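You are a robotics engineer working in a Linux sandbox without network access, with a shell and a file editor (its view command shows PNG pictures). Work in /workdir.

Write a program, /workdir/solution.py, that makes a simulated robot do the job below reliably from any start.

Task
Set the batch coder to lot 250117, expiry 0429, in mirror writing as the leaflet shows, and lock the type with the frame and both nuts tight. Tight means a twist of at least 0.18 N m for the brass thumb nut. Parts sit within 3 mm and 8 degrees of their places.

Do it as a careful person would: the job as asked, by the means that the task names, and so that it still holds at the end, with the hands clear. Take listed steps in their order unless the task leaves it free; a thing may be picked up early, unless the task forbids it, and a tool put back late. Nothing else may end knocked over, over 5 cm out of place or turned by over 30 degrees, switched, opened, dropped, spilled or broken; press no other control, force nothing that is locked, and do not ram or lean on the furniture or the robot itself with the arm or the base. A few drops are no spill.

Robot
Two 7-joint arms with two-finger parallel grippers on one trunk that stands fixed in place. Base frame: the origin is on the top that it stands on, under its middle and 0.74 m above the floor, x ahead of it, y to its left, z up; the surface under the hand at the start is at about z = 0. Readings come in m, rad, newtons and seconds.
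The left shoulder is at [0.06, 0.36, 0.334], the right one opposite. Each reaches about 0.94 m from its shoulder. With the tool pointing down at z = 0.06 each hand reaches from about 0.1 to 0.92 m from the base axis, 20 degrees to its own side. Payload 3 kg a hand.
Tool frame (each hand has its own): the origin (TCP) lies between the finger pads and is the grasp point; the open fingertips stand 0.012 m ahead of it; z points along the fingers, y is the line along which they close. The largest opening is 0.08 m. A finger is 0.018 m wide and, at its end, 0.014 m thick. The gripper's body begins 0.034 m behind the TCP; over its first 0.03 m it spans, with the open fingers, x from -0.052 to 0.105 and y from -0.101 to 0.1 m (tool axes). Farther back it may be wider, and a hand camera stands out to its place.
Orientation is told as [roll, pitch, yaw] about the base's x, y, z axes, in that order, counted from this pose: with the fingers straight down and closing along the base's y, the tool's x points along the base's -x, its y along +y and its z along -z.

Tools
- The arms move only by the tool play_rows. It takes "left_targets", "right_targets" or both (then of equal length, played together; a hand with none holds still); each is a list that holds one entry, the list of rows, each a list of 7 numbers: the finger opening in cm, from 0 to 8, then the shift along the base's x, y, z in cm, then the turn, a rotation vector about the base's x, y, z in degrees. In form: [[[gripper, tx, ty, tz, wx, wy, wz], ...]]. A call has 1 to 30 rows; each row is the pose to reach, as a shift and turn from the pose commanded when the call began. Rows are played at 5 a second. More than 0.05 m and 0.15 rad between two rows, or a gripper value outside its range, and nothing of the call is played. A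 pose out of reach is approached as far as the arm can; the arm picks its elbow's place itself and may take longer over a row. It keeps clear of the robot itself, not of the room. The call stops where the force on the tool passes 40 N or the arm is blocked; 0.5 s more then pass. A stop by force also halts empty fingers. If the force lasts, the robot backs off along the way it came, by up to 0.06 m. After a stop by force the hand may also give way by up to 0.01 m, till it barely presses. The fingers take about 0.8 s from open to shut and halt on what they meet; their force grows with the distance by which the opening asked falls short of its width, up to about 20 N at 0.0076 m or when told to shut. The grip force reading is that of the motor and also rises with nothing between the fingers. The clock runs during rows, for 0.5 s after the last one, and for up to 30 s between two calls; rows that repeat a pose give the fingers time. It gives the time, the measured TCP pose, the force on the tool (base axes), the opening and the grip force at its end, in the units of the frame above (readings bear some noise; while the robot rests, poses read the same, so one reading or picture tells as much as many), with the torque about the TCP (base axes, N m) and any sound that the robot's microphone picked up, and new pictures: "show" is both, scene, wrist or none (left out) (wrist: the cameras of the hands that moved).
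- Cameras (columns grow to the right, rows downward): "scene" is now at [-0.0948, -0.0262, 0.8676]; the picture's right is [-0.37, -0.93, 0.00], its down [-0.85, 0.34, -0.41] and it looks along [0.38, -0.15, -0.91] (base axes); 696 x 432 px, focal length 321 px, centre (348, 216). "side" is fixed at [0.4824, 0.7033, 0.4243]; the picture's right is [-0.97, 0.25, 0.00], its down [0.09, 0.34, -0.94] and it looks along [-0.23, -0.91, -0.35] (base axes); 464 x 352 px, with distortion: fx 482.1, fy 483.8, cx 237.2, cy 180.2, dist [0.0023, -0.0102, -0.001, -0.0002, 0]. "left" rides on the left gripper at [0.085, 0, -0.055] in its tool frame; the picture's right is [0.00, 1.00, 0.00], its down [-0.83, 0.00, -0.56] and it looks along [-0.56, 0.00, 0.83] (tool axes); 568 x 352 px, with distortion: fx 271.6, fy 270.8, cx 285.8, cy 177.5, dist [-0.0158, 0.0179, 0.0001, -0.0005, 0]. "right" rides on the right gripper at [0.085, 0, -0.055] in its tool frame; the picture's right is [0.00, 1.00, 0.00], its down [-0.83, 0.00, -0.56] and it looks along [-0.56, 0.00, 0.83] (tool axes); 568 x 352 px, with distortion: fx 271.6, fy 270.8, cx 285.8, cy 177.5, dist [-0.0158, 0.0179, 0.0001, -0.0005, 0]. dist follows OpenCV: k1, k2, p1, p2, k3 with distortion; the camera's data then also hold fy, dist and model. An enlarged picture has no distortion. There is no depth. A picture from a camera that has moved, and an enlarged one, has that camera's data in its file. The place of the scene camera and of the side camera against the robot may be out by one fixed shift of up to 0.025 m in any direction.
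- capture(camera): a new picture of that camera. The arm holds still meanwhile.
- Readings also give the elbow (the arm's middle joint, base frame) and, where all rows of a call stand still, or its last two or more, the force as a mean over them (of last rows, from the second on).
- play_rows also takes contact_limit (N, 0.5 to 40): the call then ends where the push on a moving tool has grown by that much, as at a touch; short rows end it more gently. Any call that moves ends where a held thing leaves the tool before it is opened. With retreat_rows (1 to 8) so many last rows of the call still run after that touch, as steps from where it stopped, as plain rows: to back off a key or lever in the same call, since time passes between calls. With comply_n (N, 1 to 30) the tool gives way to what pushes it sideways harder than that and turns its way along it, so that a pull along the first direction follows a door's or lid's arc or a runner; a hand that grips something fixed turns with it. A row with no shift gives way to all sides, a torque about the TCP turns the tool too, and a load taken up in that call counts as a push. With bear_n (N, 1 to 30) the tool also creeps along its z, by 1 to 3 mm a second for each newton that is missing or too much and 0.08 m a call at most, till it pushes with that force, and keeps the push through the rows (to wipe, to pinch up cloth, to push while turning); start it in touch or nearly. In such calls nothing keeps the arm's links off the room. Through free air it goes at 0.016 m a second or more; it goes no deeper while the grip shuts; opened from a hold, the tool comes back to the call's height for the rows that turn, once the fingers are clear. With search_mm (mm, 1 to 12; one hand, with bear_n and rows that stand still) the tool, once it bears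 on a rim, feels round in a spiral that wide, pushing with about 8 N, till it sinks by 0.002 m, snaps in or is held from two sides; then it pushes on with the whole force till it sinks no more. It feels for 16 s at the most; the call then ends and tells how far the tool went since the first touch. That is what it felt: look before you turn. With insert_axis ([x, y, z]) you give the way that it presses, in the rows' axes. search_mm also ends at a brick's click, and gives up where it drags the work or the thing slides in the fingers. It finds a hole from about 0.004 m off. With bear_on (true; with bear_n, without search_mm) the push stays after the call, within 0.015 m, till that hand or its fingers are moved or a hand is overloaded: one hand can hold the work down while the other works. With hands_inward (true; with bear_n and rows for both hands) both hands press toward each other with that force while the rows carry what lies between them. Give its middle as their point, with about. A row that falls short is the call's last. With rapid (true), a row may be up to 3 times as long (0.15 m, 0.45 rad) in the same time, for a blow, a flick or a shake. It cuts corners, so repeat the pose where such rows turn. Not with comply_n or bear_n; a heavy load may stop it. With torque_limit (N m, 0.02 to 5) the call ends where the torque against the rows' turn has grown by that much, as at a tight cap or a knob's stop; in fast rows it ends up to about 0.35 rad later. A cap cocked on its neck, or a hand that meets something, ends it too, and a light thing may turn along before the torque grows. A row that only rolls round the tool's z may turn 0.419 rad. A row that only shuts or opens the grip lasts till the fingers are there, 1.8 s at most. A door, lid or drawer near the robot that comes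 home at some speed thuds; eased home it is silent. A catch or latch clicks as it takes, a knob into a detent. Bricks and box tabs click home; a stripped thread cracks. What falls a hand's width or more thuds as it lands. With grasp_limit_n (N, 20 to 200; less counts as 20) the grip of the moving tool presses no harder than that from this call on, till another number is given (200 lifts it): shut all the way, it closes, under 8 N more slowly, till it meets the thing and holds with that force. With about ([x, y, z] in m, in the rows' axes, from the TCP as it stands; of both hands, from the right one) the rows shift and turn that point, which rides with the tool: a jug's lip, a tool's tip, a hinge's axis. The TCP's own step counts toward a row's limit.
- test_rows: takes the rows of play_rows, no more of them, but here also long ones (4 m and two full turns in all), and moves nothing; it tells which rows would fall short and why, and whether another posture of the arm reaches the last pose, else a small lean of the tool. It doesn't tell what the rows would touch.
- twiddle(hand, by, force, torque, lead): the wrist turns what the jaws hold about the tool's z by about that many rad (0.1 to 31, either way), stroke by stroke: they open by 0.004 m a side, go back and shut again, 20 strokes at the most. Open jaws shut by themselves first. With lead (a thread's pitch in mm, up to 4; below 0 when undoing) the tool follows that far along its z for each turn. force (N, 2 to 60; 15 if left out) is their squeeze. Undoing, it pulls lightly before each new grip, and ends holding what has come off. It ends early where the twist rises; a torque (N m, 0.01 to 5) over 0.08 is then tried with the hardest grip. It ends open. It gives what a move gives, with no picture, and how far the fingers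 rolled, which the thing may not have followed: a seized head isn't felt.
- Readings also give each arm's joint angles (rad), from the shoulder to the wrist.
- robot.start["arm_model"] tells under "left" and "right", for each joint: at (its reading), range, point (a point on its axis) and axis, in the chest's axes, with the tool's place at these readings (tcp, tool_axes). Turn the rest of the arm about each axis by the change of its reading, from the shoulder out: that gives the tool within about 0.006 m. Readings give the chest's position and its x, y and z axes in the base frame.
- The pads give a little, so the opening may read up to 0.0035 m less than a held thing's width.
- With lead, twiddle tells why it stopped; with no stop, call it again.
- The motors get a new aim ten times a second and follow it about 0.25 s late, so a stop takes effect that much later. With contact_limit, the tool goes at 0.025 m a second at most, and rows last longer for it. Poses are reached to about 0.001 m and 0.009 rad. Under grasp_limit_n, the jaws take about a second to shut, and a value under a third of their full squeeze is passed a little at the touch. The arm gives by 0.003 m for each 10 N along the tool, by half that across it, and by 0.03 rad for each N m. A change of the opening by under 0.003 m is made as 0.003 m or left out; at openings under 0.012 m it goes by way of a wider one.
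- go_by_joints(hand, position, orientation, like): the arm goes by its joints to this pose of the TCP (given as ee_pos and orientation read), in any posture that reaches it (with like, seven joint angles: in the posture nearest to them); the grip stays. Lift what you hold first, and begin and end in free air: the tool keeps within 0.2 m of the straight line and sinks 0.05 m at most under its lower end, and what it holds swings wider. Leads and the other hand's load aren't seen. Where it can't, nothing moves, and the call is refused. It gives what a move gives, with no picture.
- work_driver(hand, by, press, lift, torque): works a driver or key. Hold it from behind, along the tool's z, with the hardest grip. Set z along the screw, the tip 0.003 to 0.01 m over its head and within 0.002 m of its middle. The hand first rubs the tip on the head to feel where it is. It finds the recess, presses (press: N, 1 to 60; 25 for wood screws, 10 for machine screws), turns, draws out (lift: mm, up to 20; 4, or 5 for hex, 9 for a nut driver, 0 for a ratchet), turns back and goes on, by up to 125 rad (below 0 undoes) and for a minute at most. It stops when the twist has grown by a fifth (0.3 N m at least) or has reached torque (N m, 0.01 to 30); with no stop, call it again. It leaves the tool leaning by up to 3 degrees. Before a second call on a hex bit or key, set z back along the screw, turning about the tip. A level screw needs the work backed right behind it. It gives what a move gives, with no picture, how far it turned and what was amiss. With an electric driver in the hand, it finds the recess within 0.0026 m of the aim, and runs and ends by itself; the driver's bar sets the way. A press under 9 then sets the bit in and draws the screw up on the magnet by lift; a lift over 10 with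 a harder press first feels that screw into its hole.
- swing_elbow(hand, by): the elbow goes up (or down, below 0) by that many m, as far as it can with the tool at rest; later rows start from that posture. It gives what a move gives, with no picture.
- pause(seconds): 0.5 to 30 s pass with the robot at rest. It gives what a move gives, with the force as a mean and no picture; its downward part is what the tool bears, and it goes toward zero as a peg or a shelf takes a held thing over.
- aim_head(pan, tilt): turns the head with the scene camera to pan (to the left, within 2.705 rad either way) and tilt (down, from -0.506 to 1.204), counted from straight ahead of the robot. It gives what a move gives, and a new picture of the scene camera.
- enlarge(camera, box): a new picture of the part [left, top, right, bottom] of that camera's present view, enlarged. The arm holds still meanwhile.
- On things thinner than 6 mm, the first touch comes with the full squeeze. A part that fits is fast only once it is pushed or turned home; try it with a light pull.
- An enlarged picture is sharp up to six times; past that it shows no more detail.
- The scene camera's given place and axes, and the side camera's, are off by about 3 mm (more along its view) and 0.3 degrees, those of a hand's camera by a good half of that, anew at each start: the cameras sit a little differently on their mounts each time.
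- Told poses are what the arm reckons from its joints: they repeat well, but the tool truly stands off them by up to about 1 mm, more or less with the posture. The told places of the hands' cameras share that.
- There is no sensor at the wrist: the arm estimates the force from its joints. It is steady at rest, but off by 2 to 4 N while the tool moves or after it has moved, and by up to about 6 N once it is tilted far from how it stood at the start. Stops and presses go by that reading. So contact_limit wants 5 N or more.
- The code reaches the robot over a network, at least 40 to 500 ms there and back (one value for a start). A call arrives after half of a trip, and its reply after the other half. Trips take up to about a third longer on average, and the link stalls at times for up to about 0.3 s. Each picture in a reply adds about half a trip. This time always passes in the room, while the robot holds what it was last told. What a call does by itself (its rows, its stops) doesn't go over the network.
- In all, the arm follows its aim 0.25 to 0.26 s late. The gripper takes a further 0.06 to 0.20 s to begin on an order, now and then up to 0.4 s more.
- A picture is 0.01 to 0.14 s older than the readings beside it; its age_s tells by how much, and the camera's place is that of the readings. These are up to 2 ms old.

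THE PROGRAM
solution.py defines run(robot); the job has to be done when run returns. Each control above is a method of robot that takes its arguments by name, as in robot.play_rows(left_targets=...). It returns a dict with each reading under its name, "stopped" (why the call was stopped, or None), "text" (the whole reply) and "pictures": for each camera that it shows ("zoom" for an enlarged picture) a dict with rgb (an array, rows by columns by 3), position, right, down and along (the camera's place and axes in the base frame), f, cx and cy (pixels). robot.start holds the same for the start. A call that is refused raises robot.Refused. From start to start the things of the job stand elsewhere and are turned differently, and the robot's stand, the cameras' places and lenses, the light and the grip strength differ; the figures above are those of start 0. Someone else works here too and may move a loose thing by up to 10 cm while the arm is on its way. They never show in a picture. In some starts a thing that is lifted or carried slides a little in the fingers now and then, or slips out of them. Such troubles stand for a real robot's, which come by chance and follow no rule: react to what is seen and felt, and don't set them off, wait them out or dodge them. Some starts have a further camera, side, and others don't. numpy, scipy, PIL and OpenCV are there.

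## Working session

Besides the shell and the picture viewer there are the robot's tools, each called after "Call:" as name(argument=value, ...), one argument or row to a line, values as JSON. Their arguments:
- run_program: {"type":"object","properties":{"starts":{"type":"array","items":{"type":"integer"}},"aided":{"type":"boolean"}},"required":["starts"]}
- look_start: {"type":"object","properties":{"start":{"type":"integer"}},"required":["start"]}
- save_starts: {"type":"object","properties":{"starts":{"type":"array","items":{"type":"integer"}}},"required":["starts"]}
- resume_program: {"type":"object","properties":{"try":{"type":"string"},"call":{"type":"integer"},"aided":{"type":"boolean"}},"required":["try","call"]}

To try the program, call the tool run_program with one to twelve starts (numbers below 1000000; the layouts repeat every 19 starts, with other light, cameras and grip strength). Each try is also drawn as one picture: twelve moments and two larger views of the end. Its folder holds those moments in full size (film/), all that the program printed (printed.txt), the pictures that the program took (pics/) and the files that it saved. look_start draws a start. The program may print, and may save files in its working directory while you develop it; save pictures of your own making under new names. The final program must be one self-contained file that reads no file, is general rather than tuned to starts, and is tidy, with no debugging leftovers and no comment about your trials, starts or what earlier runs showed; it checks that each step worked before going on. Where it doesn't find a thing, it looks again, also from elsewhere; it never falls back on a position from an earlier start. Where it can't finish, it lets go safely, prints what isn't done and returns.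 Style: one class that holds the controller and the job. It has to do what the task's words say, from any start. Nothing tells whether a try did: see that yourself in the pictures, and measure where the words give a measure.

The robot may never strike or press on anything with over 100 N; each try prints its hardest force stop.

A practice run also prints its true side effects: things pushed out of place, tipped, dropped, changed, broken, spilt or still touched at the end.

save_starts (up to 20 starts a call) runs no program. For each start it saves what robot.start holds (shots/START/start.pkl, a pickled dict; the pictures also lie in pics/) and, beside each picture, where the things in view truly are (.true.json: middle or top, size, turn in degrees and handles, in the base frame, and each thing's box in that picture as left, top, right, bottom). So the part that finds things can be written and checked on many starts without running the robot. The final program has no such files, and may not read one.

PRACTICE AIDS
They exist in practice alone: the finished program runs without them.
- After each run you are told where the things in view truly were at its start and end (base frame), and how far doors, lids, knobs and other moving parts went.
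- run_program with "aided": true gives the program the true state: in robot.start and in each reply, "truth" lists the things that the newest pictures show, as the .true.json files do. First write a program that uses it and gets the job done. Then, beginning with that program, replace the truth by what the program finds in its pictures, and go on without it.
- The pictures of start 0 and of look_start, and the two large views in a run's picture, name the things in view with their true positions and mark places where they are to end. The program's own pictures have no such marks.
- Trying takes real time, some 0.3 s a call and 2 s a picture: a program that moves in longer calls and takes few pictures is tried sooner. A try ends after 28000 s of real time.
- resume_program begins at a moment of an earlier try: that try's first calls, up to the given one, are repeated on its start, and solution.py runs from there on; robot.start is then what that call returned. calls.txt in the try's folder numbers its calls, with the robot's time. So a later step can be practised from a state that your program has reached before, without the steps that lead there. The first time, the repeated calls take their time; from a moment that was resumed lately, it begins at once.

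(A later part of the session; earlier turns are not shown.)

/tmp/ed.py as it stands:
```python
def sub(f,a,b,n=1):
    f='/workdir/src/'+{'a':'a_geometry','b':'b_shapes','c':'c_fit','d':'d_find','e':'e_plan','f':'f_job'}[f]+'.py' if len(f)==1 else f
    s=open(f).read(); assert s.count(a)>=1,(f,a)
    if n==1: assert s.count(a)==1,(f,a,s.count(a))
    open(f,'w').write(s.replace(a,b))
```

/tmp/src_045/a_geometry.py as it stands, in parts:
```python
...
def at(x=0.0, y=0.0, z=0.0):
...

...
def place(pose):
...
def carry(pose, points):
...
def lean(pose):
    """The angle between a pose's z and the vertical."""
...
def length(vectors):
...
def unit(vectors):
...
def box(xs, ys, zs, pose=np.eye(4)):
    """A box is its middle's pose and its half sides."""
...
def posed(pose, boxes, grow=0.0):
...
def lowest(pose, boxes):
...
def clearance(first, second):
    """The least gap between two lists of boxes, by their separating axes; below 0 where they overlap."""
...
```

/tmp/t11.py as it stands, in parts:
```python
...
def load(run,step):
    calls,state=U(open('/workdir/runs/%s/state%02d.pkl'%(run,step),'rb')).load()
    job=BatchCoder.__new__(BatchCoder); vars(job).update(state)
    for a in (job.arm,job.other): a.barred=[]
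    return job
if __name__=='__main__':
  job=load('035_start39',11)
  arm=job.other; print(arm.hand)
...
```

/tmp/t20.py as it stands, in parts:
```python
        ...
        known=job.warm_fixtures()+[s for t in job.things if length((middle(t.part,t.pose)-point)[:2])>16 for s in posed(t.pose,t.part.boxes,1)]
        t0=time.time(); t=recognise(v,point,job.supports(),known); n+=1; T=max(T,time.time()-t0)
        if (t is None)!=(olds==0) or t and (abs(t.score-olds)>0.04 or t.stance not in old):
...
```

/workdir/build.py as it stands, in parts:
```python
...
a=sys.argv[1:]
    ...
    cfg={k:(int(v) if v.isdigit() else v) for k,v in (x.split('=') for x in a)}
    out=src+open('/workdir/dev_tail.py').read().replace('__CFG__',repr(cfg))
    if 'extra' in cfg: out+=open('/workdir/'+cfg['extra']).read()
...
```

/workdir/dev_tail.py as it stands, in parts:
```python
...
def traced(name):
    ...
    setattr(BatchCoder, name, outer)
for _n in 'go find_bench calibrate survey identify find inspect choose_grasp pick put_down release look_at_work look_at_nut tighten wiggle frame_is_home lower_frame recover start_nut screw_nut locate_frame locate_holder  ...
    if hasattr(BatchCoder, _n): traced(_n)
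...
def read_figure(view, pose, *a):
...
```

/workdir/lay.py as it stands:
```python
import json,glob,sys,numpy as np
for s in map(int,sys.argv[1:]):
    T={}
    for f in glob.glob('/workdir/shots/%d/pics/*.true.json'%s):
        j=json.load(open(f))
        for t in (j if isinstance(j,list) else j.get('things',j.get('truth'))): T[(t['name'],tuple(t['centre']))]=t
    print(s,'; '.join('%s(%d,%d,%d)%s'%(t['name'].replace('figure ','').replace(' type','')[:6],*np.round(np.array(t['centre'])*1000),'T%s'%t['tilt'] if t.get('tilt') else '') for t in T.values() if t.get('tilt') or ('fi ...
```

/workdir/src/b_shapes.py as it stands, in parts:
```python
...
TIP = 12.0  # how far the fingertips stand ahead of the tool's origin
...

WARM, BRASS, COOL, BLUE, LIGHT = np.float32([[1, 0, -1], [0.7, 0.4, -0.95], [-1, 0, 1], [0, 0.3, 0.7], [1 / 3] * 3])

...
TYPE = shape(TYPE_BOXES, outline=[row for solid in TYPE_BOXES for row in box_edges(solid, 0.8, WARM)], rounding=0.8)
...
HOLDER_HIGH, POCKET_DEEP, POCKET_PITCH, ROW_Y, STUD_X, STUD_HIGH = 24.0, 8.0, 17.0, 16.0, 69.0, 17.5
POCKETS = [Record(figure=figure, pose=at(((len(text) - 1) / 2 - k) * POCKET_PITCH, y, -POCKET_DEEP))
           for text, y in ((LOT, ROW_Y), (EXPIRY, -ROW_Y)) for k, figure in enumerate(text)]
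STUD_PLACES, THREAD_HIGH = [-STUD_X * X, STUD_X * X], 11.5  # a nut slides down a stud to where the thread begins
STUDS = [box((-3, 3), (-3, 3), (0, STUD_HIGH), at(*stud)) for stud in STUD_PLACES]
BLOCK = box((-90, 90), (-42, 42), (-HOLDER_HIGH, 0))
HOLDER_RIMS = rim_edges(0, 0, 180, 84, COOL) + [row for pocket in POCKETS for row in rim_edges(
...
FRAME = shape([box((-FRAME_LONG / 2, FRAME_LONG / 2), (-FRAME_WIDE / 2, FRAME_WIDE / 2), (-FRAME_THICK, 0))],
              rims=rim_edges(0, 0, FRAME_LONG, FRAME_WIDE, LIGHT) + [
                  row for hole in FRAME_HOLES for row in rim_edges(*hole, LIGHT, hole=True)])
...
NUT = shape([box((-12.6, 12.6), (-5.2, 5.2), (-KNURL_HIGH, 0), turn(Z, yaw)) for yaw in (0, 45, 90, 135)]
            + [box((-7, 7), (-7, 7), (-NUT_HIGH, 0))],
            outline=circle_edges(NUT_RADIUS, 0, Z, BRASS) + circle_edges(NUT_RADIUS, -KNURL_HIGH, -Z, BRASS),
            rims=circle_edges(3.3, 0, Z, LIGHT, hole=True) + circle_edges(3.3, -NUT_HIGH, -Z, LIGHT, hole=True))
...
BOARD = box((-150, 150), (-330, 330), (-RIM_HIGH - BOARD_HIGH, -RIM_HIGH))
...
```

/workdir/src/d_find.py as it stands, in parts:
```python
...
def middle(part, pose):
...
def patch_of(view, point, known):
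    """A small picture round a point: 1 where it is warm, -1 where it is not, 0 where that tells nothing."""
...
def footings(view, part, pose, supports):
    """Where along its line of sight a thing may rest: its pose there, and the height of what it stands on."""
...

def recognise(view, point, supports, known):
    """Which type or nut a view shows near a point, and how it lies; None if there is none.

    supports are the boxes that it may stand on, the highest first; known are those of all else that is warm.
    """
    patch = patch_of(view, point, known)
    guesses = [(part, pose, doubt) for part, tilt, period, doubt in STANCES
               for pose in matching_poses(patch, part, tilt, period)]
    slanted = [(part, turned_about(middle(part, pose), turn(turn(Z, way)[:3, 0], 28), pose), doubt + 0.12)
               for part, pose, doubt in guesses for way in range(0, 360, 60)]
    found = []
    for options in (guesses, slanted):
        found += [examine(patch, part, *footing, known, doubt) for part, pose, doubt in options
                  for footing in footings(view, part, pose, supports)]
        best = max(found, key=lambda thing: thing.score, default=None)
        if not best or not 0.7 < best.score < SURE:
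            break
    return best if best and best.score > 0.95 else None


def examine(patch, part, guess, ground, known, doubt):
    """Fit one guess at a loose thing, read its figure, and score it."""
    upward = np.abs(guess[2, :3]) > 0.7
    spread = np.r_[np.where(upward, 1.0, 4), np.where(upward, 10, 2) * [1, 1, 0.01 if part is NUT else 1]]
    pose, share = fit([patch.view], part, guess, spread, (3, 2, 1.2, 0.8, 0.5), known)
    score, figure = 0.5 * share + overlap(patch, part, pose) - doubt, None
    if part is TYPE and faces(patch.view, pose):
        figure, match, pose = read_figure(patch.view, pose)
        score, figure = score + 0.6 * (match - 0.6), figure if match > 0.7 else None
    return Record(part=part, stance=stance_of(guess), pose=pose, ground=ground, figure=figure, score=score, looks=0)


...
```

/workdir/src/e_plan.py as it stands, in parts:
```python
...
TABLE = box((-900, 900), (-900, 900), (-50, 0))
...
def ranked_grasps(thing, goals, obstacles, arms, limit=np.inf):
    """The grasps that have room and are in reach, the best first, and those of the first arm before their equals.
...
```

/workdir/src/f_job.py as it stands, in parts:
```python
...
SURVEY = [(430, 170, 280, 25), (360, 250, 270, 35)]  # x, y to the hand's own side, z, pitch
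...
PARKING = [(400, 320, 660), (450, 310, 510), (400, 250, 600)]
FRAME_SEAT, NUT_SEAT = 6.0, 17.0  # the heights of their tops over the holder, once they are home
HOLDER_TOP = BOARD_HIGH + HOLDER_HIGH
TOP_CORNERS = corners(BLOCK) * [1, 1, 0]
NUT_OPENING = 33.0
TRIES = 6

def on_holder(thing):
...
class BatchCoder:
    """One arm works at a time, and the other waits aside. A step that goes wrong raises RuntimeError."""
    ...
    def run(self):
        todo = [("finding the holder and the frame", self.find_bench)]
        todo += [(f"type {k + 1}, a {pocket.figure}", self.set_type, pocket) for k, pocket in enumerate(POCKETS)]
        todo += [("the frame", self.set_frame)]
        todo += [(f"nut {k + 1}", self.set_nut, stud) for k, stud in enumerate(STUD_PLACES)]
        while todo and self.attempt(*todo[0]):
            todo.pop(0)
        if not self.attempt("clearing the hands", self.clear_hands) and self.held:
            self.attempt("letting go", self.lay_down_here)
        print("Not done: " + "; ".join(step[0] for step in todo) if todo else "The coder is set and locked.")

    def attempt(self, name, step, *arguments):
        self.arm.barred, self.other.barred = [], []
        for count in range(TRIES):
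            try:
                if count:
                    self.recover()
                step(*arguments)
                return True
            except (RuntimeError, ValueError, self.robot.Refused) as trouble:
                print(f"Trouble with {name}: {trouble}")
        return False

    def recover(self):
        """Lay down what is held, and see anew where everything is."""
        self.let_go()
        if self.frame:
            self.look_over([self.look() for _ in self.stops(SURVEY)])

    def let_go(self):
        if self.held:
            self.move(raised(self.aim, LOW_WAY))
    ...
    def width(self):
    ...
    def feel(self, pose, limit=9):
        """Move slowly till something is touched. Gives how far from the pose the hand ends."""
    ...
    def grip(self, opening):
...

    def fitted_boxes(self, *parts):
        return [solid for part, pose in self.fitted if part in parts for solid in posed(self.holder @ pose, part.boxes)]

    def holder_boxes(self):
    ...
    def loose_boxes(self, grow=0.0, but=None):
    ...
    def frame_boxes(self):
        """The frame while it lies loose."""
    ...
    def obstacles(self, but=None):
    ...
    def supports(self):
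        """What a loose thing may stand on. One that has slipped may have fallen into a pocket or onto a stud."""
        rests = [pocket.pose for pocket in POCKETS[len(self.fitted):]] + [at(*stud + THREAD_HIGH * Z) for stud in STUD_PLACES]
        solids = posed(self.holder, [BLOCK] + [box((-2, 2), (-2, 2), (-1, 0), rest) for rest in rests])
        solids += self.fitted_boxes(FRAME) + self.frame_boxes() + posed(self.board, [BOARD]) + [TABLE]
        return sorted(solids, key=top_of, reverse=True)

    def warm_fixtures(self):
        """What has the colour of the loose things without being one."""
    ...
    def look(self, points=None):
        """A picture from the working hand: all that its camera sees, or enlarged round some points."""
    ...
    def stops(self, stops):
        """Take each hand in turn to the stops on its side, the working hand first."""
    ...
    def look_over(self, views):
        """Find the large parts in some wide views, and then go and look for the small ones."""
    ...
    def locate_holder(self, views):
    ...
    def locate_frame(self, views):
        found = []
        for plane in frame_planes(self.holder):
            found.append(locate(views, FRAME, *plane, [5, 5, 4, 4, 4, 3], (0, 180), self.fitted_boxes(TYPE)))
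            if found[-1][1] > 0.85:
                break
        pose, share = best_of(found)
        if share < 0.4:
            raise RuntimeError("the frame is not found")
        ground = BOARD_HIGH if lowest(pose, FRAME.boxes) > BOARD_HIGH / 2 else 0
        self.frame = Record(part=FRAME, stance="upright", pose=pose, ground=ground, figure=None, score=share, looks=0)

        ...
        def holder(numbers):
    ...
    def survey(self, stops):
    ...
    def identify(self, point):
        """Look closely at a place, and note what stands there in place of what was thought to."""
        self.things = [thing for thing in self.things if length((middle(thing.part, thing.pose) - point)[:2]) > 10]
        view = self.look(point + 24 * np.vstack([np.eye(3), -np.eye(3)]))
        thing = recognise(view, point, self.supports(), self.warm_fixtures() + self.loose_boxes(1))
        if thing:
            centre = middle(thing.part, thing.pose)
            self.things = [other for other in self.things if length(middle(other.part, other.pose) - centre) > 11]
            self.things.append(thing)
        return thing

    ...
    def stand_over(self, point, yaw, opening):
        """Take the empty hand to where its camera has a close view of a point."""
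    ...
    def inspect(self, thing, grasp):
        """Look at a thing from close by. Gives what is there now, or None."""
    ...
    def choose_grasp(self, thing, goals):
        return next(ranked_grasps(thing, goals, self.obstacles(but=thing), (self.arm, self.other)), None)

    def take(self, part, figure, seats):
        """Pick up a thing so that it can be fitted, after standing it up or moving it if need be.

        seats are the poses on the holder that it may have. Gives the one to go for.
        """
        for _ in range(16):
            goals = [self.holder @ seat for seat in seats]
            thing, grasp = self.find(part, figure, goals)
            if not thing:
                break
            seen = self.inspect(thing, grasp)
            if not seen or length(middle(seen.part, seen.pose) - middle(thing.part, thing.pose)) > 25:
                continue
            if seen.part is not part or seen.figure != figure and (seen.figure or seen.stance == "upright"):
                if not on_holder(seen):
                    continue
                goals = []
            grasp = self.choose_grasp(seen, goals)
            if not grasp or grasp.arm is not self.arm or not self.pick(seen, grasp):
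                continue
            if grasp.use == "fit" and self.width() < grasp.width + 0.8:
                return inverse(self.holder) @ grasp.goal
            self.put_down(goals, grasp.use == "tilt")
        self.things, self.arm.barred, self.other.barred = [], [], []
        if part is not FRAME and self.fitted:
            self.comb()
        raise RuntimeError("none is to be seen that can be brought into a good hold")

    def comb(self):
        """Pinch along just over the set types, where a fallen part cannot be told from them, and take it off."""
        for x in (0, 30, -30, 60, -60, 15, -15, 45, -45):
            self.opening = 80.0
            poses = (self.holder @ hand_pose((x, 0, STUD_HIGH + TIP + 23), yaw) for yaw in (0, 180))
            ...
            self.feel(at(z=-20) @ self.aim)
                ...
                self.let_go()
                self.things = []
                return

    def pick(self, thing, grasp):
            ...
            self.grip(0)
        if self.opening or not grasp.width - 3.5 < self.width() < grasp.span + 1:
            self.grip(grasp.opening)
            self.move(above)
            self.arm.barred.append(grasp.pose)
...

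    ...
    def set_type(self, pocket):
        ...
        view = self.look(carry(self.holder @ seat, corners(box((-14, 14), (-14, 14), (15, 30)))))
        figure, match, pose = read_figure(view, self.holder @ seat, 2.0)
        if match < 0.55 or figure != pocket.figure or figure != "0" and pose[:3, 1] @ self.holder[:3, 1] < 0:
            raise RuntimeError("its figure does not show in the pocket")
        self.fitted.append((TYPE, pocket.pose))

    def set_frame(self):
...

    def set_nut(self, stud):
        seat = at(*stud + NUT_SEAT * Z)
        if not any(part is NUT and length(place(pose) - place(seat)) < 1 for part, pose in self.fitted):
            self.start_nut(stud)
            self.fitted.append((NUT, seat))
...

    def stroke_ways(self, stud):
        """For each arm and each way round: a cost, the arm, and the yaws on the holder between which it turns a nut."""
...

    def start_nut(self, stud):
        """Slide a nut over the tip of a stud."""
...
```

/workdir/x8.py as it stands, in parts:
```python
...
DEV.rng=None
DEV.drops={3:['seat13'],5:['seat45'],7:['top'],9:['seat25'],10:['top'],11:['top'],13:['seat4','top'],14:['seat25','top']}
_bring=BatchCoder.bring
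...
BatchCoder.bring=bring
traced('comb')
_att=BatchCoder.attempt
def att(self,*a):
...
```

```bash
cd /workdir; python3 - <<'E'
exec(open('/tmp/ed.py').read())
sub('f','''        """What a loose thing may stand on. One that has slipped may have fallen into a pocket or onto a stud."""
        rests = [pocket.pose for pocket in POCKETS[len(self.fitted):]] + [at(*stud + THREAD_HIGH * Z) for stud in STUD_PLACES]
        solids = posed(self.holder, [BLOCK] + [box((-2, 2), (-2, 2), (-1, 0), rest) for rest in rests])
        solids += self.fitted_boxes(FRAME) + self.frame_boxes() + posed(self.board, [BOARD]) + [TABLE]
        return sorted(solids, key=top_of, reverse=True)
''','''        solids = posed(self.holder, [BLOCK]) + self.fitted_boxes(FRAME) + self.frame_boxes()
        return sorted(solids + posed(self.board, [BOARD]) + [TABLE], key=top_of, reverse=True)

    def rests(self):
        """The poses of a type that has fallen into a free pocket, and of a nut that has fallen onto a free stud."""
        return ([(TYPE, self.holder @ pocket.pose) for pocket in POCKETS if not self.is_fitted(pocket.pose)]
                + [(NUT, self.holder @ at(z=NUT_START) @ seat) for seat in NUT_SEATS if not self.is_fitted(seat)])
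''')
sub('f','''    def fitted_boxes(self, *parts):''','''    def is_fitted(self, seat):
        return any(pose is seat for _, pose in self.fitted)

    def fitted_boxes(self, *parts):''')
sub('b','''STUD_PLACES, THREAD_HIGH = [-STUD_X * X, STUD_X * X], 11.5  # a nut slides down a stud to where the thread begins
STUDS = [box((-3, 3), (-3, 3), (0, STUD_HIGH), at(*stud)) for stud in STUD_PLACES]
''','''STUDS = [box((x - 3, x + 3), (-3, 3), (0, STUD_HIGH)) for x in (-STUD_X, STUD_X)]
''')
sub('f','''FRAME_SEAT, NUT_SEAT = 6.0, 17.0  # the heights of their tops over the holder, once they are home
''','''FRAME_SEAT, NUT_SEAT = 6.0, 17.0  # the heights of their tops over the holder, once they are home
NUT_SEATS = [at(x, 0, NUT_SEAT) for x in (-STUD_X, STUD_X)]
NUT_START = 5.5  # how far over its seat a nut meets the thread
''')
sub('f','''self.set_nut, stud) for k, stud in enumerate(STUD_PLACES)]''','''self.set_nut, seat) for k, seat in enumerate(NUT_SEATS)]''')
sub('f','''        todo += [("the frame", self.set_frame)]''','''        todo += [("proofreading", self.mend_types), ("the frame", self.set_frame)]''')
sub('f','''    def set_nut(self, stud):
        seat = at(*stud + NUT_SEAT * Z)
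        if not any(part is NUT and length(place(pose) - place(seat)) < 1 for part, pose in self.fitted):
''','''    def set_nut(self, seat):
        stud = place(seat) * [1, 1, 0]
        if not self.is_fitted(seat):
''')
sub('f','''        thing = recognise(view, point, self.supports(), self.warm_fixtures() + self.loose_boxes(1))
''','''        thing = recognise(view, point, Record(supports=self.supports(), rests=self.rests(), types=self.fitted_boxes(TYPE),
                                              warm=self.warm_fixtures() + self.loose_boxes(1)))
''')
sub('d','''def recognise(view, point, supports, known):
    """Which type or nut a view shows near a point, and how it lies; None if there is none.

    supports are the boxes that it may stand on, the highest first; known are those of all else that is warm.
    """
    patch = patch_of(view, point, known)
''','''def recognise(view, point, scene):
    """Which type or nut a view shows near a point, and how it lies; None if there is none.

    The scene holds the supports that it may stand on (the highest first), the rests that it may have fallen into,
    the types that are set, and all else that is warm.
    """
    patch, eye = patch_of(view, point, scene.warm), place(view.pose)
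''')
sub('d','''    found = []
    for options in (guesses, slanted):
        found += [examine(patch, part, *footing, known, doubt) for part, pose, doubt in options
                  for footing in footings(view, part, pose, supports)]
''','''    found = [examine(patch, part, pose, lowest(pose, part.boxes), scene, 0) for part, pose in scene.rests
             if length(np.cross(middle(part, pose) - eye, unit(point - eye))) < 20]
    for options in (guesses, slanted):
        found += [examine(patch, part, *footing, scene, doubt) for part, pose, doubt in options
                  for footing in footings(view, part, pose, scene.supports)]
''')
sub('d','''def examine(patch, part, guess, ground, known, doubt):''','''def examine(patch, part, guess, ground, scene, doubt):''')
sub('d','''(3, 2, 1.2, 0.8, 0.5), known)
''','''(3, 2, 1.2, 0.8, 0.5), scene.warm)
    doubt += max(0, -1 - clearance(posed(pose, part.boxes), scene.types)) / 10
''')
sub('f','''        return next(ranked_grasps(thing, goals, self.obstacles(but=thing), (self.arm, self.other)), None)
''','''        """The best grasp that would not take a set type along; None if there is none."""
        types = self.fitted_boxes(TYPE) if thing.part is not FRAME else []
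        grasps = ranked_grasps(thing, goals, self.obstacles(but=thing), (self.arm, self.other))
        return next((grasp for grasp in grasps
                     if clearance(posed(grasp.pose, [between_fingers(grasp.opening)]), types) > 0), None)
''')
sub('b','''WARM, BRASS, COOL''','''def between_fingers(opening):
    return box((-8, 8), (-opening / 2, opening / 2), (-6, TIP))


WARM, BRASS, COOL''')
sub('f','''            self.look_over([self.look() for _ in self.stops(SURVEY)])
''','''            self.look_over([self.look() for _ in self.stops(SURVEY)])
            if clearance(self.frame_boxes(), self.holder_boxes()) > 10 and self.proofread():
                self.comb()
''')
sub('f','''        self.things, self.arm.barred, self.other.barred = [], [], []
        if part is not FRAME and self.fitted:
            self.comb()
''','''        self.arm.barred, self.other.barred = [], []
        if part is not FRAME and self.fitted:
            self.comb()
        self.things = []
''')
sub('f','''(0, 30, -30, 60, -60, 15, -15, 45, -45)''','''(0, 30, -30, 15, -15, 45, -45)''')
sub('f','''                self.things = []
                return
''','''                self.things = []
                return self.survey(SURVEY)
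''')
sub('f','''        figure, match, pose = read_figure(view, self.holder @ seat, 2.0)
        if match < 0.55 or figure != pocket.figure or figure != "0" and pose[:3, 1] @ self.holder[:3, 1] < 0:
            raise RuntimeError("its figure does not show in the pocket")
        self.fitted.append((TYPE, pocket.pose))
''','''        if self.legibility(view, pocket) < 0.55:
            raise RuntimeError("its figure does not show in the pocket")
        self.fitted.append((TYPE, pocket.pose))

    def legibility(self, view, pocket):
        """From 0 to 1, how clearly a pocket shows the right figure the right way round."""
        figure, match, pose = read_figure(view, self.holder @ pocket.pose, 2.0)
        return match if figure == pocket.figure and (figure == "0" or pose[:3, 1] @ self.holder[:3, 1] > 0) else 0

    def proofread(self):
        """The pockets that have been filled and do not show their figures."""
        self.stand_over(place(self.holder) + 60 * Z, 0, 80.0)
        view = self.look(carry(self.holder, TOP_CORNERS))
        self.locate_holder([view])
        return [pocket for pocket in POCKETS if self.is_fitted(pocket.pose) and self.legibility(view, pocket) < 0.7]

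    def mend_types(self):
        """Set again any type that is no longer in its place."""
        for pocket in self.proofread():
            self.fitted = [(part, pose) for part, pose in self.fitted if pose is not pocket.pose]
        for pocket in POCKETS:
            if not self.is_fitted(pocket.pose):
                self.set_type(pocket)
''')
sub('/workdir/x8.py',"13:['seat4','top'],14:['seat25','top']","14:['seat4','top'],15:['seat25','top']")
sub('/workdir/x8.py',"traced('comb')\n","")
sub('/workdir/dev_tail.py',"height_over look_over'","height_over look_over comb proofread'")
sub('/tmp/t20.py',"t=recognise(v,point,job.supports(),known)","t=recognise(v,point,Record(supports=job.supports(),rests=job.rests(),types=job.fitted_boxes(TYPE),warm=known))")
sub('/tmp/t11.py',"    for a in (job.arm,job.other): a.barred=[]\n","    for a in (job.arm,job.other): a.barred=[]\n    S=[p.pose for p in POCKETS]+NUT_SEATS\n    job.fitted=[(a,next((s for s in S if np.allclose(s,b)),b)) for a,b in job.fitted]\n")
E
python3 build.py extra=x8.py most=700; python3 /tmp/t20.py 047_start33 047_start26 | cut -c1-150 | awk '/ 3[0-9]\.| 4[0-9]\.|slowest/' | head -90
```

```text
1742 lines
start33 141 on its wide side None [335.1 -51.1 38.4] l90 s1.09 => type upright 5 [335. -45.  37.] l2 s1.04
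start33 269 on its narrow side None [337.8 -13.3 42.1] l99 s1.15 => type on its wide side None [340.  -5.  39.] l89 s1.04
start33 531 on its narrow side None [299.9 -29.1 39.8] l72 s1.08 => type on its narrow side None [301. -27.  42.] l99 s1.02
start33 545 on its wide side None [298.4 -33.8 38.3] l90 s1.12 => type on its narrow side None [301. -28.  42.] l99 s1.05
start33 799 on its wide side None [308.1 -50.9 38.5] l90 s1.21 => None
start33 964 on its narrow side None [340.3 13.8 42.6] l97 s1.04 => None
start33 1026 on its narrow side None [340.2 13.4 42.6] l98 s1.06 => None
start33 1085 on its narrow side None [340.1 13.4 42.6] l98 s1.09 => None
start33 1121 on its narrow side None [341.7 17. 42.6] l98 s1.05 => None
start33 1134 on its narrow side None [339.5 16.1 47.9] l70 s1.07 => None
047_start33 108 slowest 2.4s
start26 415 on its wide side None [320.1 57.3 38.4] l90 s1.25 => None
start26 590 upright None [297. 58.4 45. ] l2 s1.11 => type upright 4 [292.  63.  36.] l1 s1.45
start26 648 on its head None [291.2 63.2 36.7] l177 s1.09 => type upright 4 [291.  63.  36.] l4 s1.50
start26 660 upright None [296.9 58.1 45. ] l3 s1.06 => type upright 4 [292.  63.  36.] l0 s1.42
start26 771 on its narrow side None [285.9 56.7 43. ] l95 s1.12 => type upright 4 [291.  64.  36.] l0 s1.34
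start26 812 on its narrow side None [285.5 57.3 42.9] l95 s1.11 => type upright 4 [290.  64.  36.] l0 s1.36
start26 865 on its wide side None [291.2 58.8 37.7] l90 s1.00 => type upright 4 [290.  65.  36.] l4 s1.30
start26 914 upright 4 [289.5 62.8 36.7] l4 s1.19 => type upright 4 [289.  63.  37.] l4 s1.14
047_start26 71 slowest 1.4s
```

```bash
cd /workdir; python3 sv.py 047_start33 3 0.7 141p 269p 531p 545p 799p 964p
```

```text
(no output)
```

View /workdir/v/m.png

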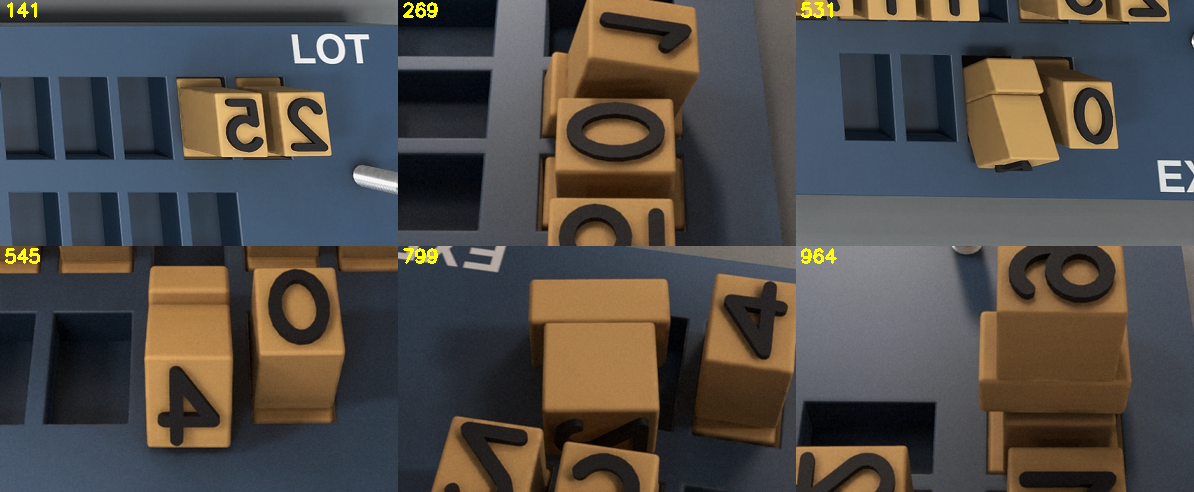

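Call:
run_program(
  starts=[33,26],
)

```text
start 33: the program ran to its end; ended at 2349 s after 1633 calls; force stops 0; side effects: none; picture: runs/048_start33/film.png
truly, at the start (base frame, m): blue type holder middle [0.32, -0.02, 0.029], turned -90.0 degrees; figure zero type middle [0.429, 0.201, 0.021], turned 47.0 degrees; figure zero type middle [0.484, 0.147, 0.021], turned 131.0 degrees; figure one type middle [0.345, 0.149, 0.021], turned -85.0 degrees; figure one type middle [0.206, 0.298, 0.021], turned 27.0 degrees; figure two type middle [0.28, 0.222, 0.021], turned 77.0 degrees; figure two type middle [0.283, 0.293, 0.021], turned 147.0 degrees; figure four type middle [0.483, -0.168, 0.021], turned -113.0 degrees; figure five type middle [0.418, -0.306, 0.021], turned 99.0 degrees; figure seven type middle [0.274, -0.295, 0.021], turned 87.0 degrees; figure nine type middle [0.246, -0.136, 0.021], turned 115.0 degrees; locking frame middle [0.435, -0.02, 0.019], turned -90.0 degrees; brass thumb nut middle [0.396, 0.15, 0.014], turned -90.0 degrees; brass thumb nut middle [0.407, -0.141, 0.014], turned -170.0 degrees; coder leaflet middle [0.625, -0.02, 0.133], turned -90.0 degrees; figure three type middle [0.345, -0.189, 0.021], turned -88.0 degrees
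truly, at the end (base frame, m): blue type holder middle [0.315, -0.023, 0.029], turned -93.0 degrees; figure zero type middle [0.331, -0.032, 0.037], turned -93.0 degrees; figure zero type middle [0.298, -0.047, 0.037], turned 87.0 degrees; figure one type middle [0.332, 0.002, 0.037], turned -93.0 degrees; figure one type middle [0.331, -0.015, 0.037], turned -93.0 degrees; figure two type middle [0.299, -0.013, 0.037], turned -93.0 degrees; figure two type middle [0.329, -0.066, 0.037], turned -92.0 degrees; figure four type middle [0.299, -0.03, 0.037], turned -93.0 degrees; figure five type middle [0.33, -0.049, 0.037], turned -93.0 degrees; figure seven type middle [0.333, 0.019, 0.037], turned -93.0 degrees; figure nine type middle [0.3, 0.004, 0.037], turned -93.0 degrees; locking frame middle [0.315, -0.023, 0.035], turned -93.0 degrees; brass thumb nut middle [0.319, 0.046, 0.043], turned -125.0 degrees; brass thumb nut middle [0.311, -0.092, 0.043], turned -38.0 degrees
Trouble with type 2, a 5: X dropped
Trouble with type 4, a 1: X dropped
Trouble with type 4, a 1: it has slid in the fingers, which would meet its neighbours
Trouble with type 6, a 7: X dropped
Trouble with type 8, a 4: X dropped
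Trouble with type 8, a 4: none is to be seen that can be brought into a good hold
Trouble with type 9, a 2: X dropped
Trouble with type 10, a 9: X dropped
Trouble with nut 1: X dropped
Trouble with nut 1: X dropped
Trouble with nut 2: X dropped
Trouble with nut 2: X dropped
The coder is set and locked.

start 26: the program ran to its end; ended at 1861 s after 1215 calls; force stops 0; side effects: none; picture: runs/048_start26/film.png
truly, at the start (base frame, m): blue type holder middle [0.31, 0.072, 0.029], turned -90.0 degrees; figure zero type middle [0.418, 0.312, 0.021], turned -148.0 degrees; figure zero type middle [0.384, 0.265, 0.021], turned -161.0 degrees; figure one type middle [0.476, 0.08, 0.021], turned 161.0 degrees; figure one type middle [0.223, 0.156, 0.021], turned 107.0 degrees; figure two type middle [0.211, 0.325, 0.021], turned 110.0 degrees; figure two type middle [0.202, 0.242, 0.021], turned -62.0 degrees; figure four type middle [0.395, -0.13, 0.021], turned -161.0 degrees; figure five type middle [0.477, -0.178, 0.021], turned 8.0 degrees; figure seven type middle [0.205, -0.247, 0.021], turned -80.0 degrees; figure nine type middle [0.203, -0.001, 0.021], turned 110.0 degrees; locking frame middle [0.425, 0.073, 0.019], turned -90.0 degrees; brass thumb nut middle [0.443, 0.244, 0.014], turned 158.0 degrees; brass thumb nut middle [0.421, -0.052, 0.014], turned -103.0 degrees; coder leaflet middle [0.616, 0.079, 0.133], turned -89.0 degrees; figure three type middle [0.336, -0.097, 0.021], turned -88.0 degrees
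truly, at the end (base frame, m): blue type holder middle [0.338, 0.019, 0.029], turned -113.0 degrees; figure zero type middle [0.35, 0.005, 0.037], turned -114.0 degrees; figure zero type middle [0.314, 0.002, 0.037], turned -114.0 degrees; figure one type middle [0.364, 0.036, 0.037], turned -114.0 degrees; figure one type middle [0.357, 0.021, 0.037], turned -114.0 degrees; figure two type middle [0.327, 0.033, 0.037], turned -113.0 degrees; figure two type middle [0.336, -0.027, 0.037], turned -114.0 degrees; figure four type middle [0.321, 0.018, 0.037], turned -113.0 degrees; figure five type middle [0.343, -0.01, 0.037], turned -113.0 degrees; figure seven type middle [0.37, 0.052, 0.037], turned -112.0 degrees; figure nine type middle [0.334, 0.049, 0.037], turned -114.0 degrees; locking frame middle [0.339, 0.019, 0.036], turned -114.0 degrees; brass thumb nut middle [0.444, 0.227, 0.014], turned 158.0 degrees; brass thumb nut middle [0.327, 0.036, 0.056], turned -153.0 degrees; coder work board middle [0.341, 0.055, 0.008], turned -90.0 degrees; figure three type middle [0.336, -0.113, 0.021], turned -88.0 degrees
Trouble with type 2, a 5: X dropped
Trouble with type 4, a 1: X dropped
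Trouble with type 6, a 7: X dropped
Trouble with type 8, a 4: X dropped
Trouble with type 9, a 2: X dropped
Trouble with type 10, a 9: X dropped
Trouble with type 10, a 9: the arm strayed
Trouble with type 10, a 9: it slipped out of the fingers
Trouble with type 10, a 9: the arm strayed
Trouble with nut 1: X dropped
Trouble with nut 1: it slipped out of the fingers
Trouble with nut 1: it slipped out of the fingers
Trouble with nut 1: the arm strayed
Trouble with nut 1: it slipped out of the fingers
Trouble with nut 1: X dropped
failed nut 1
The coder is set and locked.
```

```bash
cd /workdir; grep -n "====\|> pick\|X \|> comb\|Runt\|< proofread\|pick False" runs/048_start26/log.txt | sed 's/  */ /g' | cut -c1-135 | awk '/==== step 11/{f=1} f' | head -70
```

```text
969:==== step 11 type 10, a 9 after call 779 cpu 96 01:31:23
986:> pick <upright 9 [203.8 -1.1 19.7] y111 z104 l1 g8.0075 s1.63> <fit left H[203.8 -0.9 36.2] y110.6 p0.0 o34 c0.9>
993:X drop top P[320.4 118.1 60.2] y-90.1 l0.0
1028: < proofread []
1043:> pick <on its wide side 9 [329.4 138.8 38.7] y117 z114 l91 g32 s1.47> <tilt right H[326.5 149.5 47.5] y91.5 p46.0 o47 c5.9>
1050: ! RuntimeError('the arm strayed')
1053: ! RuntimeError('it slipped out of the fingers')
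1057: ! RuntimeError('the arm strayed')
1092: < proofread []
1104:> pick <on its narrow side None [366.6 153.5 18. ] y160 z70 l98 g8.00494 s1.32> <move right H[366.6 153.5 24. ] y1.7 p0.0 o43 c9.8
1127:> pick <on its narrow side None [ 432.1 -152.7 18.2] y-142 z128 l98 g8.00494 s1.34> <tilt right H[ 425.4 -144.2 23.7] y128.3 p40.0
1152:> pick <upright 9 [ 429.4 -157.1 19.7] y-30 z-31 l0 g8.00494 s1.64> <fit right H[ 429.4 -157.1 36.2] y149.9 p0.0 o34 c0.3>
1175:==== step 12 proofreading after call 947 cpu 109 01:37:34
1190:< proofread []
1191:==== step 13 the frame after call 950 cpu 109 01:37:39
1203:> pick <FRAME upright None [425.3 71.5 19.9] y-90 z-179 l0 g8 s1.00> <fit right H[425.3 71.5 26.4] y90.2 p-0.0 o70 c0.4>
1247:==== step 14 nut 1 after call 975 cpu 110 01:38:48
1260: > pick <NUT upright None [421.8 -52.4 14.3] y-0 z-111 l1 g8.00494 s1.37> <fit right H[421.8 -52.5 24.8] y-135.0 p0.0 o37 c0.9>
1275: X drop seat4 P[312.1 141. 64.3] y169.4 l0.2
1278: ! RuntimeError('X dropped')
1313: < proofread []
1326: > pick <NUT upright None [310.6 141.3 49.8] y-91 z-11 l1 g43.5 s1.28> <fit right H[310.7 141.3 60.3] y-15.6 p0.0 o39 c1.6>
1331: ! RuntimeError('it slipped out of the fingers')
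1332: ! RuntimeError('it slipped out of the fingers')
1367: < proofread []
1380: > pick <NUT upright None [310.1 140.6 49.7] y-90 z178 l1 g43.5 s1.29> <fit right H[310.1 140.6 60.2] y-29.6 p0.0 o39 c1.6>
1385: ! RuntimeError('it slipped out of the fingers')
1386: ! RuntimeError('it slipped out of the fingers')
1421: < proofread []
1436: > pick <NUT upright None [306.3 140.2 49.5] y-89 z81 l0 g43.5 s1.33> <fit right H[306.3 140.3 60. ] y76.4 p0.0 o39 c1.6>
1441: ! RuntimeError('the arm strayed')
1442: ! RuntimeError('the arm strayed')
1447: ! RuntimeError('it slipped out of the fingers')
1448: ! RuntimeError('it slipped out of the fingers')
1489: < proofread []
1504: > pick <NUT on its wide side None [359.9 88.5 51.4] y-19 z-18 l90 g38 s1.19> <tilt right H[365.2 86.8 55.6] y-18.3 p46.0 o30 c2.1
1528: > pick <NUT upright None [ 432.5 -155.5 14.2] y0 z96 l1 g8.00649 s1.36> <fit right H[ 432.5 -155.5 24.7] y105.0 p0.0 o39 c0.4>
1535: X drop top P[327.5 34. 72.1] y146.3 l0.2
1538: ! RuntimeError('X dropped')
1539:X FAILED STEP
```

```bash
cd /workdir; sed -n '1043,1058p;1326,1331p;1380,1385p;1436,1447p' runs/048_start26/log.txt | sed 's/  */ /g' | cut -c1-210
```

```text
> pick <on its wide side 9 [329.4 138.8 38.7] y117 z114 l91 g32 s1.47> <tilt right H[326.5 149.5 47.5] y91.5 p46.0 o47 c5.9>
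 .846 1301.5 r 1 [328.8 139.7 146.4] [ 0. 0.1 -66.4] F [-1.8, -0.7, -2.4] Tz -0.14 w 47.0 0.0 q3 -0.9 q7 106 
 .847 1305.5 r HOP hand=right [326.5 151. 146.1] [-0.1 45.8 91.3] F [0.0, -1.6, -2.0] Tz 0.06 w 47.0 0.0 q3 0.0 q7 -18 
 .849 1307.3 r 2 [326.6 150.6 84.4] [-0.3 45.9 91.1] F [-2.0, -2.5, -0.7] Tz 0.19 w 47.0 0.0 q3 0.0 q7 -17 
 .851 1310.5 r 8 contac=9 [326.4 150.2 48.7] [ 0.5 45.9 92.2] F [-0.8, -2.7, -0.8] Tz 0.11 w 47.0 0.0 q3 0.0 q7 -17 
 .852 1316.4 r 1 grasp_=50 [322.4 150.9 48.3] [ 0.4 45.8 92. ] F [-9.2, -2.7, -0.4] Tz 0.09 w 21.6 31.4 q3 0.0 q7 -16 
 .853 1317.5 r 1 [326. 145.6 76.4] [ 0.3 46. 92. ] F [-1.8, -7.1, -17.3] Tz 0.14 w 21.6 31.5 q3 0.0 q7 -17 
 ! RuntimeError('the arm strayed')
> recover
 .854 1318.7 r 1 [326.2 150.2 100. ] [ 0.2 45.8 91.9] F [-0.8, -2.4, -1.9] Tz 0.05 w 0.0 22.4 q3 0.0 q7 -17 
 ! RuntimeError('it slipped out of the fingers')
> recover
 .855 1320.0 r 1 grasp_=50 [326.2 150.4 100.1] [ 0.2 45.9 91.9] F [-1.3, -2.7, -1.4] Tz 0.09 w 4.0 0.1 q3 0.0 q7 -17 
 .856 1321.2 r 1 [326.2 150.4 100.1] [ 0.2 45.9 91.9] F [-1.2, -2.7, -1.7] Tz 0.08 w 4.0 0.0 q3 0.0 q7 -17 
 ! RuntimeError('the arm strayed')
> recover
 > pick <NUT upright None [310.6 141.3 49.8] y-91 z-11 l1 g43.5 s1.28> <fit right H[310.7 141.3 60.3] y-15.6 p0.0 o39 c1.6>
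 .1036 1602.9 r 4 [310.7 142.3 97.2] [ 0.1 0.2 -15.6] F [-1.7, 0.1, -0.6] Tz 0.05 w 39.4 0.0 q3 0.4 q7 92 
 .1038 1605.9 r 8 contac=9 [310.6 142.3 61.9] [ 0.1 0.2 -15.7] F [-1.2, -0.8, 0.1] Tz 0.0 w 39.4 0.1 q3 0.4 q7 94 
 .1039 1607.3 r 1 grasp_=50 [310.5 142. 61.9] [ 0. 0.2 -15.7] F [-1.6, -1.7, 0.1] Tz -0.01 w 24.6 30.8 q3 0.4 q7 94 
 .1040 1608.5 r 1 [310.6 141.8 97. ] [ 0.2 0.2 -15.7] F [-2.4, -1.0, -1.5] Tz 0.0 w 0.0 21.7 q3 0.4 q7 92 row 1 (right hand): the held thing left the tool; the commanded pose is now the measured one 
 ! RuntimeError('it slipped out of the fingers')
 > pick <NUT upright None [310.1 140.6 49.7] y-90 z178 l1 g43.5 s1.29> <fit right H[310.1 140.6 60.2] y-29.6 p0.0 o39 c1.6>
 .1083 1672.0 r 25 [310.7 141.8 96.8] [ 0. 0.1 -29.8] F [-1.3, -1.7, 0.1] Tz 0.01 w 39.6 0.0 q3 -0.2 q7 87 
 .1085 1675.0 r 8 contac=9 [310.3 141.4 61.8] [ 0. 0.1 -29.7] F [-1.9, -1.1, 0.3] Tz 0.01 w 39.6 0.2 q3 -0.2 q7 86 
 .1086 1676.6 r 1 grasp_=50 [310.1 141.1 61.6] [ 0. 0.1 -29.7] F [-2.2, -1.8, 0.1] Tz 0.01 w 24.6 31.1 q3 -0.2 q7 86 
 .1087 1677.8 r 1 [310.5 141.4 96.9] [ 0.1 0.1 -29.7] F [-1.0, -0.5, -0.4] Tz -0.02 w 0.0 24.1 q3 -0.2 q7 87 row 1 (right hand): the held thing left the tool; the commanded pose is now the measured one 
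 ! RuntimeError('it slipped out of the fingers')
 > pick <NUT upright None [306.3 140.2 49.5] y-89 z81 l0 g43.5 s1.33> <fit right H[306.3 140.3 60. ] y76.4 p0.0 o39 c1.6>
 .1133 1737.3 r 4 [306.5 140.3 96.3] [ 0. -0.1 76.5] F [-0.9, -0.7, 0.4] Tz 0.03 w 37.2 0.1 q3 -0.0 q7 -14 
 .1135 1740.1 r 7 contac=9 [306.6 141.4 61.1] [ 0. -0.1 76.6] F [-1.0, -1.3, 0.0] Tz 0.12 w 37.2 0.0 q3 -0.0 q7 -14 
 .1136 1741.7 r 1 grasp_=50 [305.8 141.5 61. ] [ 0.1 -0.1 76.6] F [-3.4, -0.7, 0.1] Tz 0.09 w 24.8 30.9 q3 -0.0 q7 -14 
 .1137 1742.8 r 1 [305.9 137.4 88. ] [ 0.2 0.6 76.5] F [-1.7, -4.8, -17.0] Tz -0.02 w 24.8 31.3 q3 -0.0 q7 -14 
 ! RuntimeError('the arm strayed')
 ! RuntimeError('the arm strayed')
> recover
 .1138 1743.9 r 1 [305.5 135.8 92.6] [ 0.2 0.7 76.5] F [-1.3, -6.1, -17.8] Tz -0.03 w 24.8 30.8 q3 -0.0 q7 -14 
 > put_down
 .1140 1746.4 r 10 [378.9 -23. 102.3] [ 0.3 -0.6 67.2] F [-1.4, 0.4, -0.4] Tz -0.04 w 0.0 23.0 q3 -0.1 q7 -24 row 6 (right hand): the held thing left the tool; the commanded pose is now the measured one 
 ! RuntimeError('it slipped out of the fingers')
```

```bash
cd /workdir; python3 - <<'E'
exec(open('/tmp/ed.py').read())
sub('f','''        """The best grasp that would not take a set type along; None if there is none."""
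        types = self.fitted_boxes(TYPE) if thing.part is not FRAME else []
        grasps = ranked_grasps(thing, goals, self.obstacles(but=thing), (self.arm, self.other))
        return next((grasp for grasp in grasps
                     if clearance(posed(grasp.pose, [between_fingers(grasp.opening)]), types) > 0), None)
''','''        """The best grasp that would not take a stud or a set type along; None if there is none."""
        fast = [] if thing is self.frame else posed(self.holder, STUDS) + self.fitted_boxes(TYPE)
        grasps = ranked_grasps(thing, goals, self.obstacles(but=thing), (self.arm, self.other))
        return next((grasp for grasp in grasps
                     if clearance(posed(grasp.pose, [between_fingers(grasp.opening)]), fast) > 0), None)
''')
sub('f','''        if self.opening or not grasp.width - 3.5 < self.width() < grasp.span + 1:
            self.grip(grasp.opening)
''','''        if (self.opening or not grasp.width - 3.5 < self.width() < grasp.span + 1
                or on_holder(thing) and self.feel(at(z=12) @ self.aim) > 3):  # it may be jammed there
            self.grip(grasp.opening)
''')
sub('f','''        if not self.is_fitted(seat):
            self.start_nut(stud)
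            self.fitted.append((NUT, seat))
''','''        if not self.is_fitted(seat):
            if not self.has_fallen_onto(self.holder @ seat):
                self.start_nut(stud)
            self.fitted.append((NUT, seat))
''')
sub('f','''    def stroke_ways(self, stud):''','''    def has_fallen_onto(self, seat):
        """Whether a nut that has slipped already sits on the stud of a seat."""
        def away(thing):
            return length((middle(thing.part, thing.pose) - place(seat))[:2])

        near = next((thing for thing in self.things if away(thing) < 20), None)
        seen = near and self.inspect(near, None)
        if not seen or seen.part is not NUT or lean(seen.pose) > 15 or away(seen) > 3:
            return False
        self.things = [thing for thing in self.things if thing is not seen]
        return True

    def stroke_ways(self, stud):''')
sub('f','TRIES = 6','TRIES = 8')
sub('/workdir/dev_tail.py',"comb proofread'","comb proofread has_fallen_onto'")
E
cat >> dev_tail.py <<'E'
_leg = BatchCoder.legibility
E
sed -i '$ d' dev_tail.py
grep -n "^ *read " runs/048_start33/log.txt | awk '{print $5}' | sort -n | awk '{a[NR]=$1} END{print NR, a[1],a[2],a[3],a[4],a[5],a[8],a[12],a[int(NR/2)]}'
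grep -n "====\|> pick\|X \|> comb\|Runt\|< proofread\|pick False" runs/048_start33/log.txt | sed 's/  */ /g' | cut -c1-115 | awk '/==== step 9/{f=1} f' | head -60; python3 lay.py 100 101 2>&1 | head
```

```text
103       0.46 0.97
652:==== step 9 type 8, a 4 after call 515 cpu 51 01:22:01
665:> pick <upright 4 [ 483.4 -167.4 20.2] y-113 z151 l0 g8.0063 s1.60> <move right H[ 483.4 -167.4 36.7] y-22.6 p0
688:> pick <upright 4 [ 440.6 -200.3 20. ] y-30 z149 l1 g8.0063 s1.61> <fit right H[ 440.5 -200.2 36.5] y150.2 p0.0
699:X drop seat25 P[303.9 -28. 48.8] y-89.9 l0.1
732: < proofread []
744:> pick <on its head None [301.9 -27.6 44.6] y90 z91 l178 g32 s1.13> <tilt right H[306.2 -27.9 65.4] y0.2 p46.0 
750:< pick False
762:> pick <on its narrow side None [304.4 -31.1 41.8] y-90 z180 l97 g32 s0.99> <move right H[312.9 -31.1 63.4] y17
768:< pick False
780:> pick <on its narrow side None [309.4 -28.7 41.2] y90 z-1 l99 g32 s1.11> <move right H[307. -28.7 62.6] y-0.4 
786:< pick False
798:> pick <on its narrow side None [305.5 -28.4 40.5] y-90 z-179 l99 g32 s1.32> <move right H[308. -28.4 62.7] y-1
804:< pick False
816:> pick <on its narrow side None [304.2 -31.1 42.1] y-93 z177 l99 g32 s1.06> <move right H[315.5 -31.7 62.3] y17
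822:< pick False
834:> pick <on its narrow side None [304.1 -30.9 42.5] y-92 z178 l97 g32 s1.08> <move right H[304.1 -30.9 62.1] y88
840:< pick False
852:> pick <on its narrow side None [304.3 -30.7 41.7] y-93 z177 l99 g32 s1.07> <tilt right H[293.9 -28.6 59.9] y15
858:< pick False
870:> pick <on its narrow side None [304.6 -31. 42.4] y-93 z177 l98 g32 s1.03> <move right H[316. -31.6 62.1] y-2.8
876:< pick False
888:> pick <on its narrow side None [304.1 -30.6 41.6] y-93 z177 l100 g32 s1.08> <move right H[306.6 -30.7 62.7] y1
894:< pick False
906:> pick <on its narrow side None [304.7 -31. 42.4] y-93 z177 l98 g32 s1.01> <move right H[304.2 -31. 62.2] y-24.
912:< pick False
924:> pick <on its narrow side None [304.1 -31.3 42.4] y-93 z177 l98 g32 s1.04> <move right H[315.3 -31.8 62.6] y-2
930:< pick False
965:> comb
1029: < proofread []
1041:> pick <on its narrow side None [309.4 -27.9 41.5] y91 z2 l98 g32 s1.16> <tilt right H[320.2 -27.6 59.8] y1.3 
1064:> pick <upright 4 [ 442.3 -197.5 20. ] y-30 z-20 l1 g8.0034 s1.63> <fit right H[ 442.4 -197.6 36.5] y149.8 p0.
1087:==== step 10 type 9, a 2 after call 854 cpu 150 01:34:28
1101:> pick <upright 2 [280.3 222.7 20. ] y77 z-96 l1 g8.0034 s1.64> <fit right H[280.3 222.6 36.5] y-103.3 p0.0 o3
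1108:X drop top P[310.5 -50.4 60.5] y-89.9 l0.1
1144: < proofread []
1159:> pick <on its wide side None [309.3 -74. 38.8] y95 z-87 l91 g32 s1.42> <tilt left H[309.1 -85.2 47.5] y-97.8 
1182:> pick <upright 2 [451.9 177. 19.9] y-60 z-56 l0 g8.00366 s1.66> <fit left H[451.9 176.9 36.4] y-60.0 p0.0 o34
1205:==== step 11 type 10, a 9 after call 949 cpu 158 01:37:29
1217:> pick <upright 9 [ 245.9 -136.2 19.6] y115 z110 l1 g8.00366 s1.61> <fit left H[ 245.8 -136.1 36.1] y114.8 p0.
1224:X drop top P[338.8 -25.3 59.7] y-92.1 l0.1
1263: < proofread [rec]
1264: > comb
1303:> pick <upright 9 [456.2 173.2 19.6] y-60 z-52 l0 g8.01136 s1.65> <fit left H[456.2 173.2 36.1] y-59.9 p0.0 o3
1326:==== step 12 proofreading after call 1054 cpu 170 01:40:49
1341:< proofread []
1342:==== step 13 the frame after call 1057 cpu 171 01:40:55
1354:> pick <FRAME upright None [435.1 -20. 19.8] y-90 z127 l0 g8 s0.89> <fit left H[435.1 -20. 26.3] y-90.0 p-0.0 
1380:==== step 14 nut 1 after call 1078 cpu 171 01:41:32
1396: > pick <NUT upright None [ 406.8 -141.3 14.1] y-0 z35 l1 g8.01136 s1.36> <fit right H[ 406.9 -141.3 24.6] y30
1402: < pick False
1423: > pick <NUT upright None [ 413.6 -202.5 14.4] y-0 z27 l1 g8.01136 s1.40> <fit right H[ 413.7 -202.5 24.9] y30
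1438: X drop seat4 P[319.7 49.4 63.8] y167.8 l0.3
1441: ! RuntimeError('X dropped')
1484: < proofread []
1497: > pick <NUT upright None [320.9 49.1 49.5] y-92 z161 l1 g43.5 s1.30> <fit right H[320.9 49.1 60. ] y163.0 p0.
1504: X drop top P[329.2 -64.5 72.9] y168.1 l0.0
1507: ! RuntimeError('X dropped')
1547: < proofread [rec]
1548: > comb
1606: > pick <NUT upright None [395. 149.9 13.8] y0 z-9 l1 g8.00653 s1.38> <fit left H[395. 149.9 24.3] y-0.0 p0.0 
100 
101 
```

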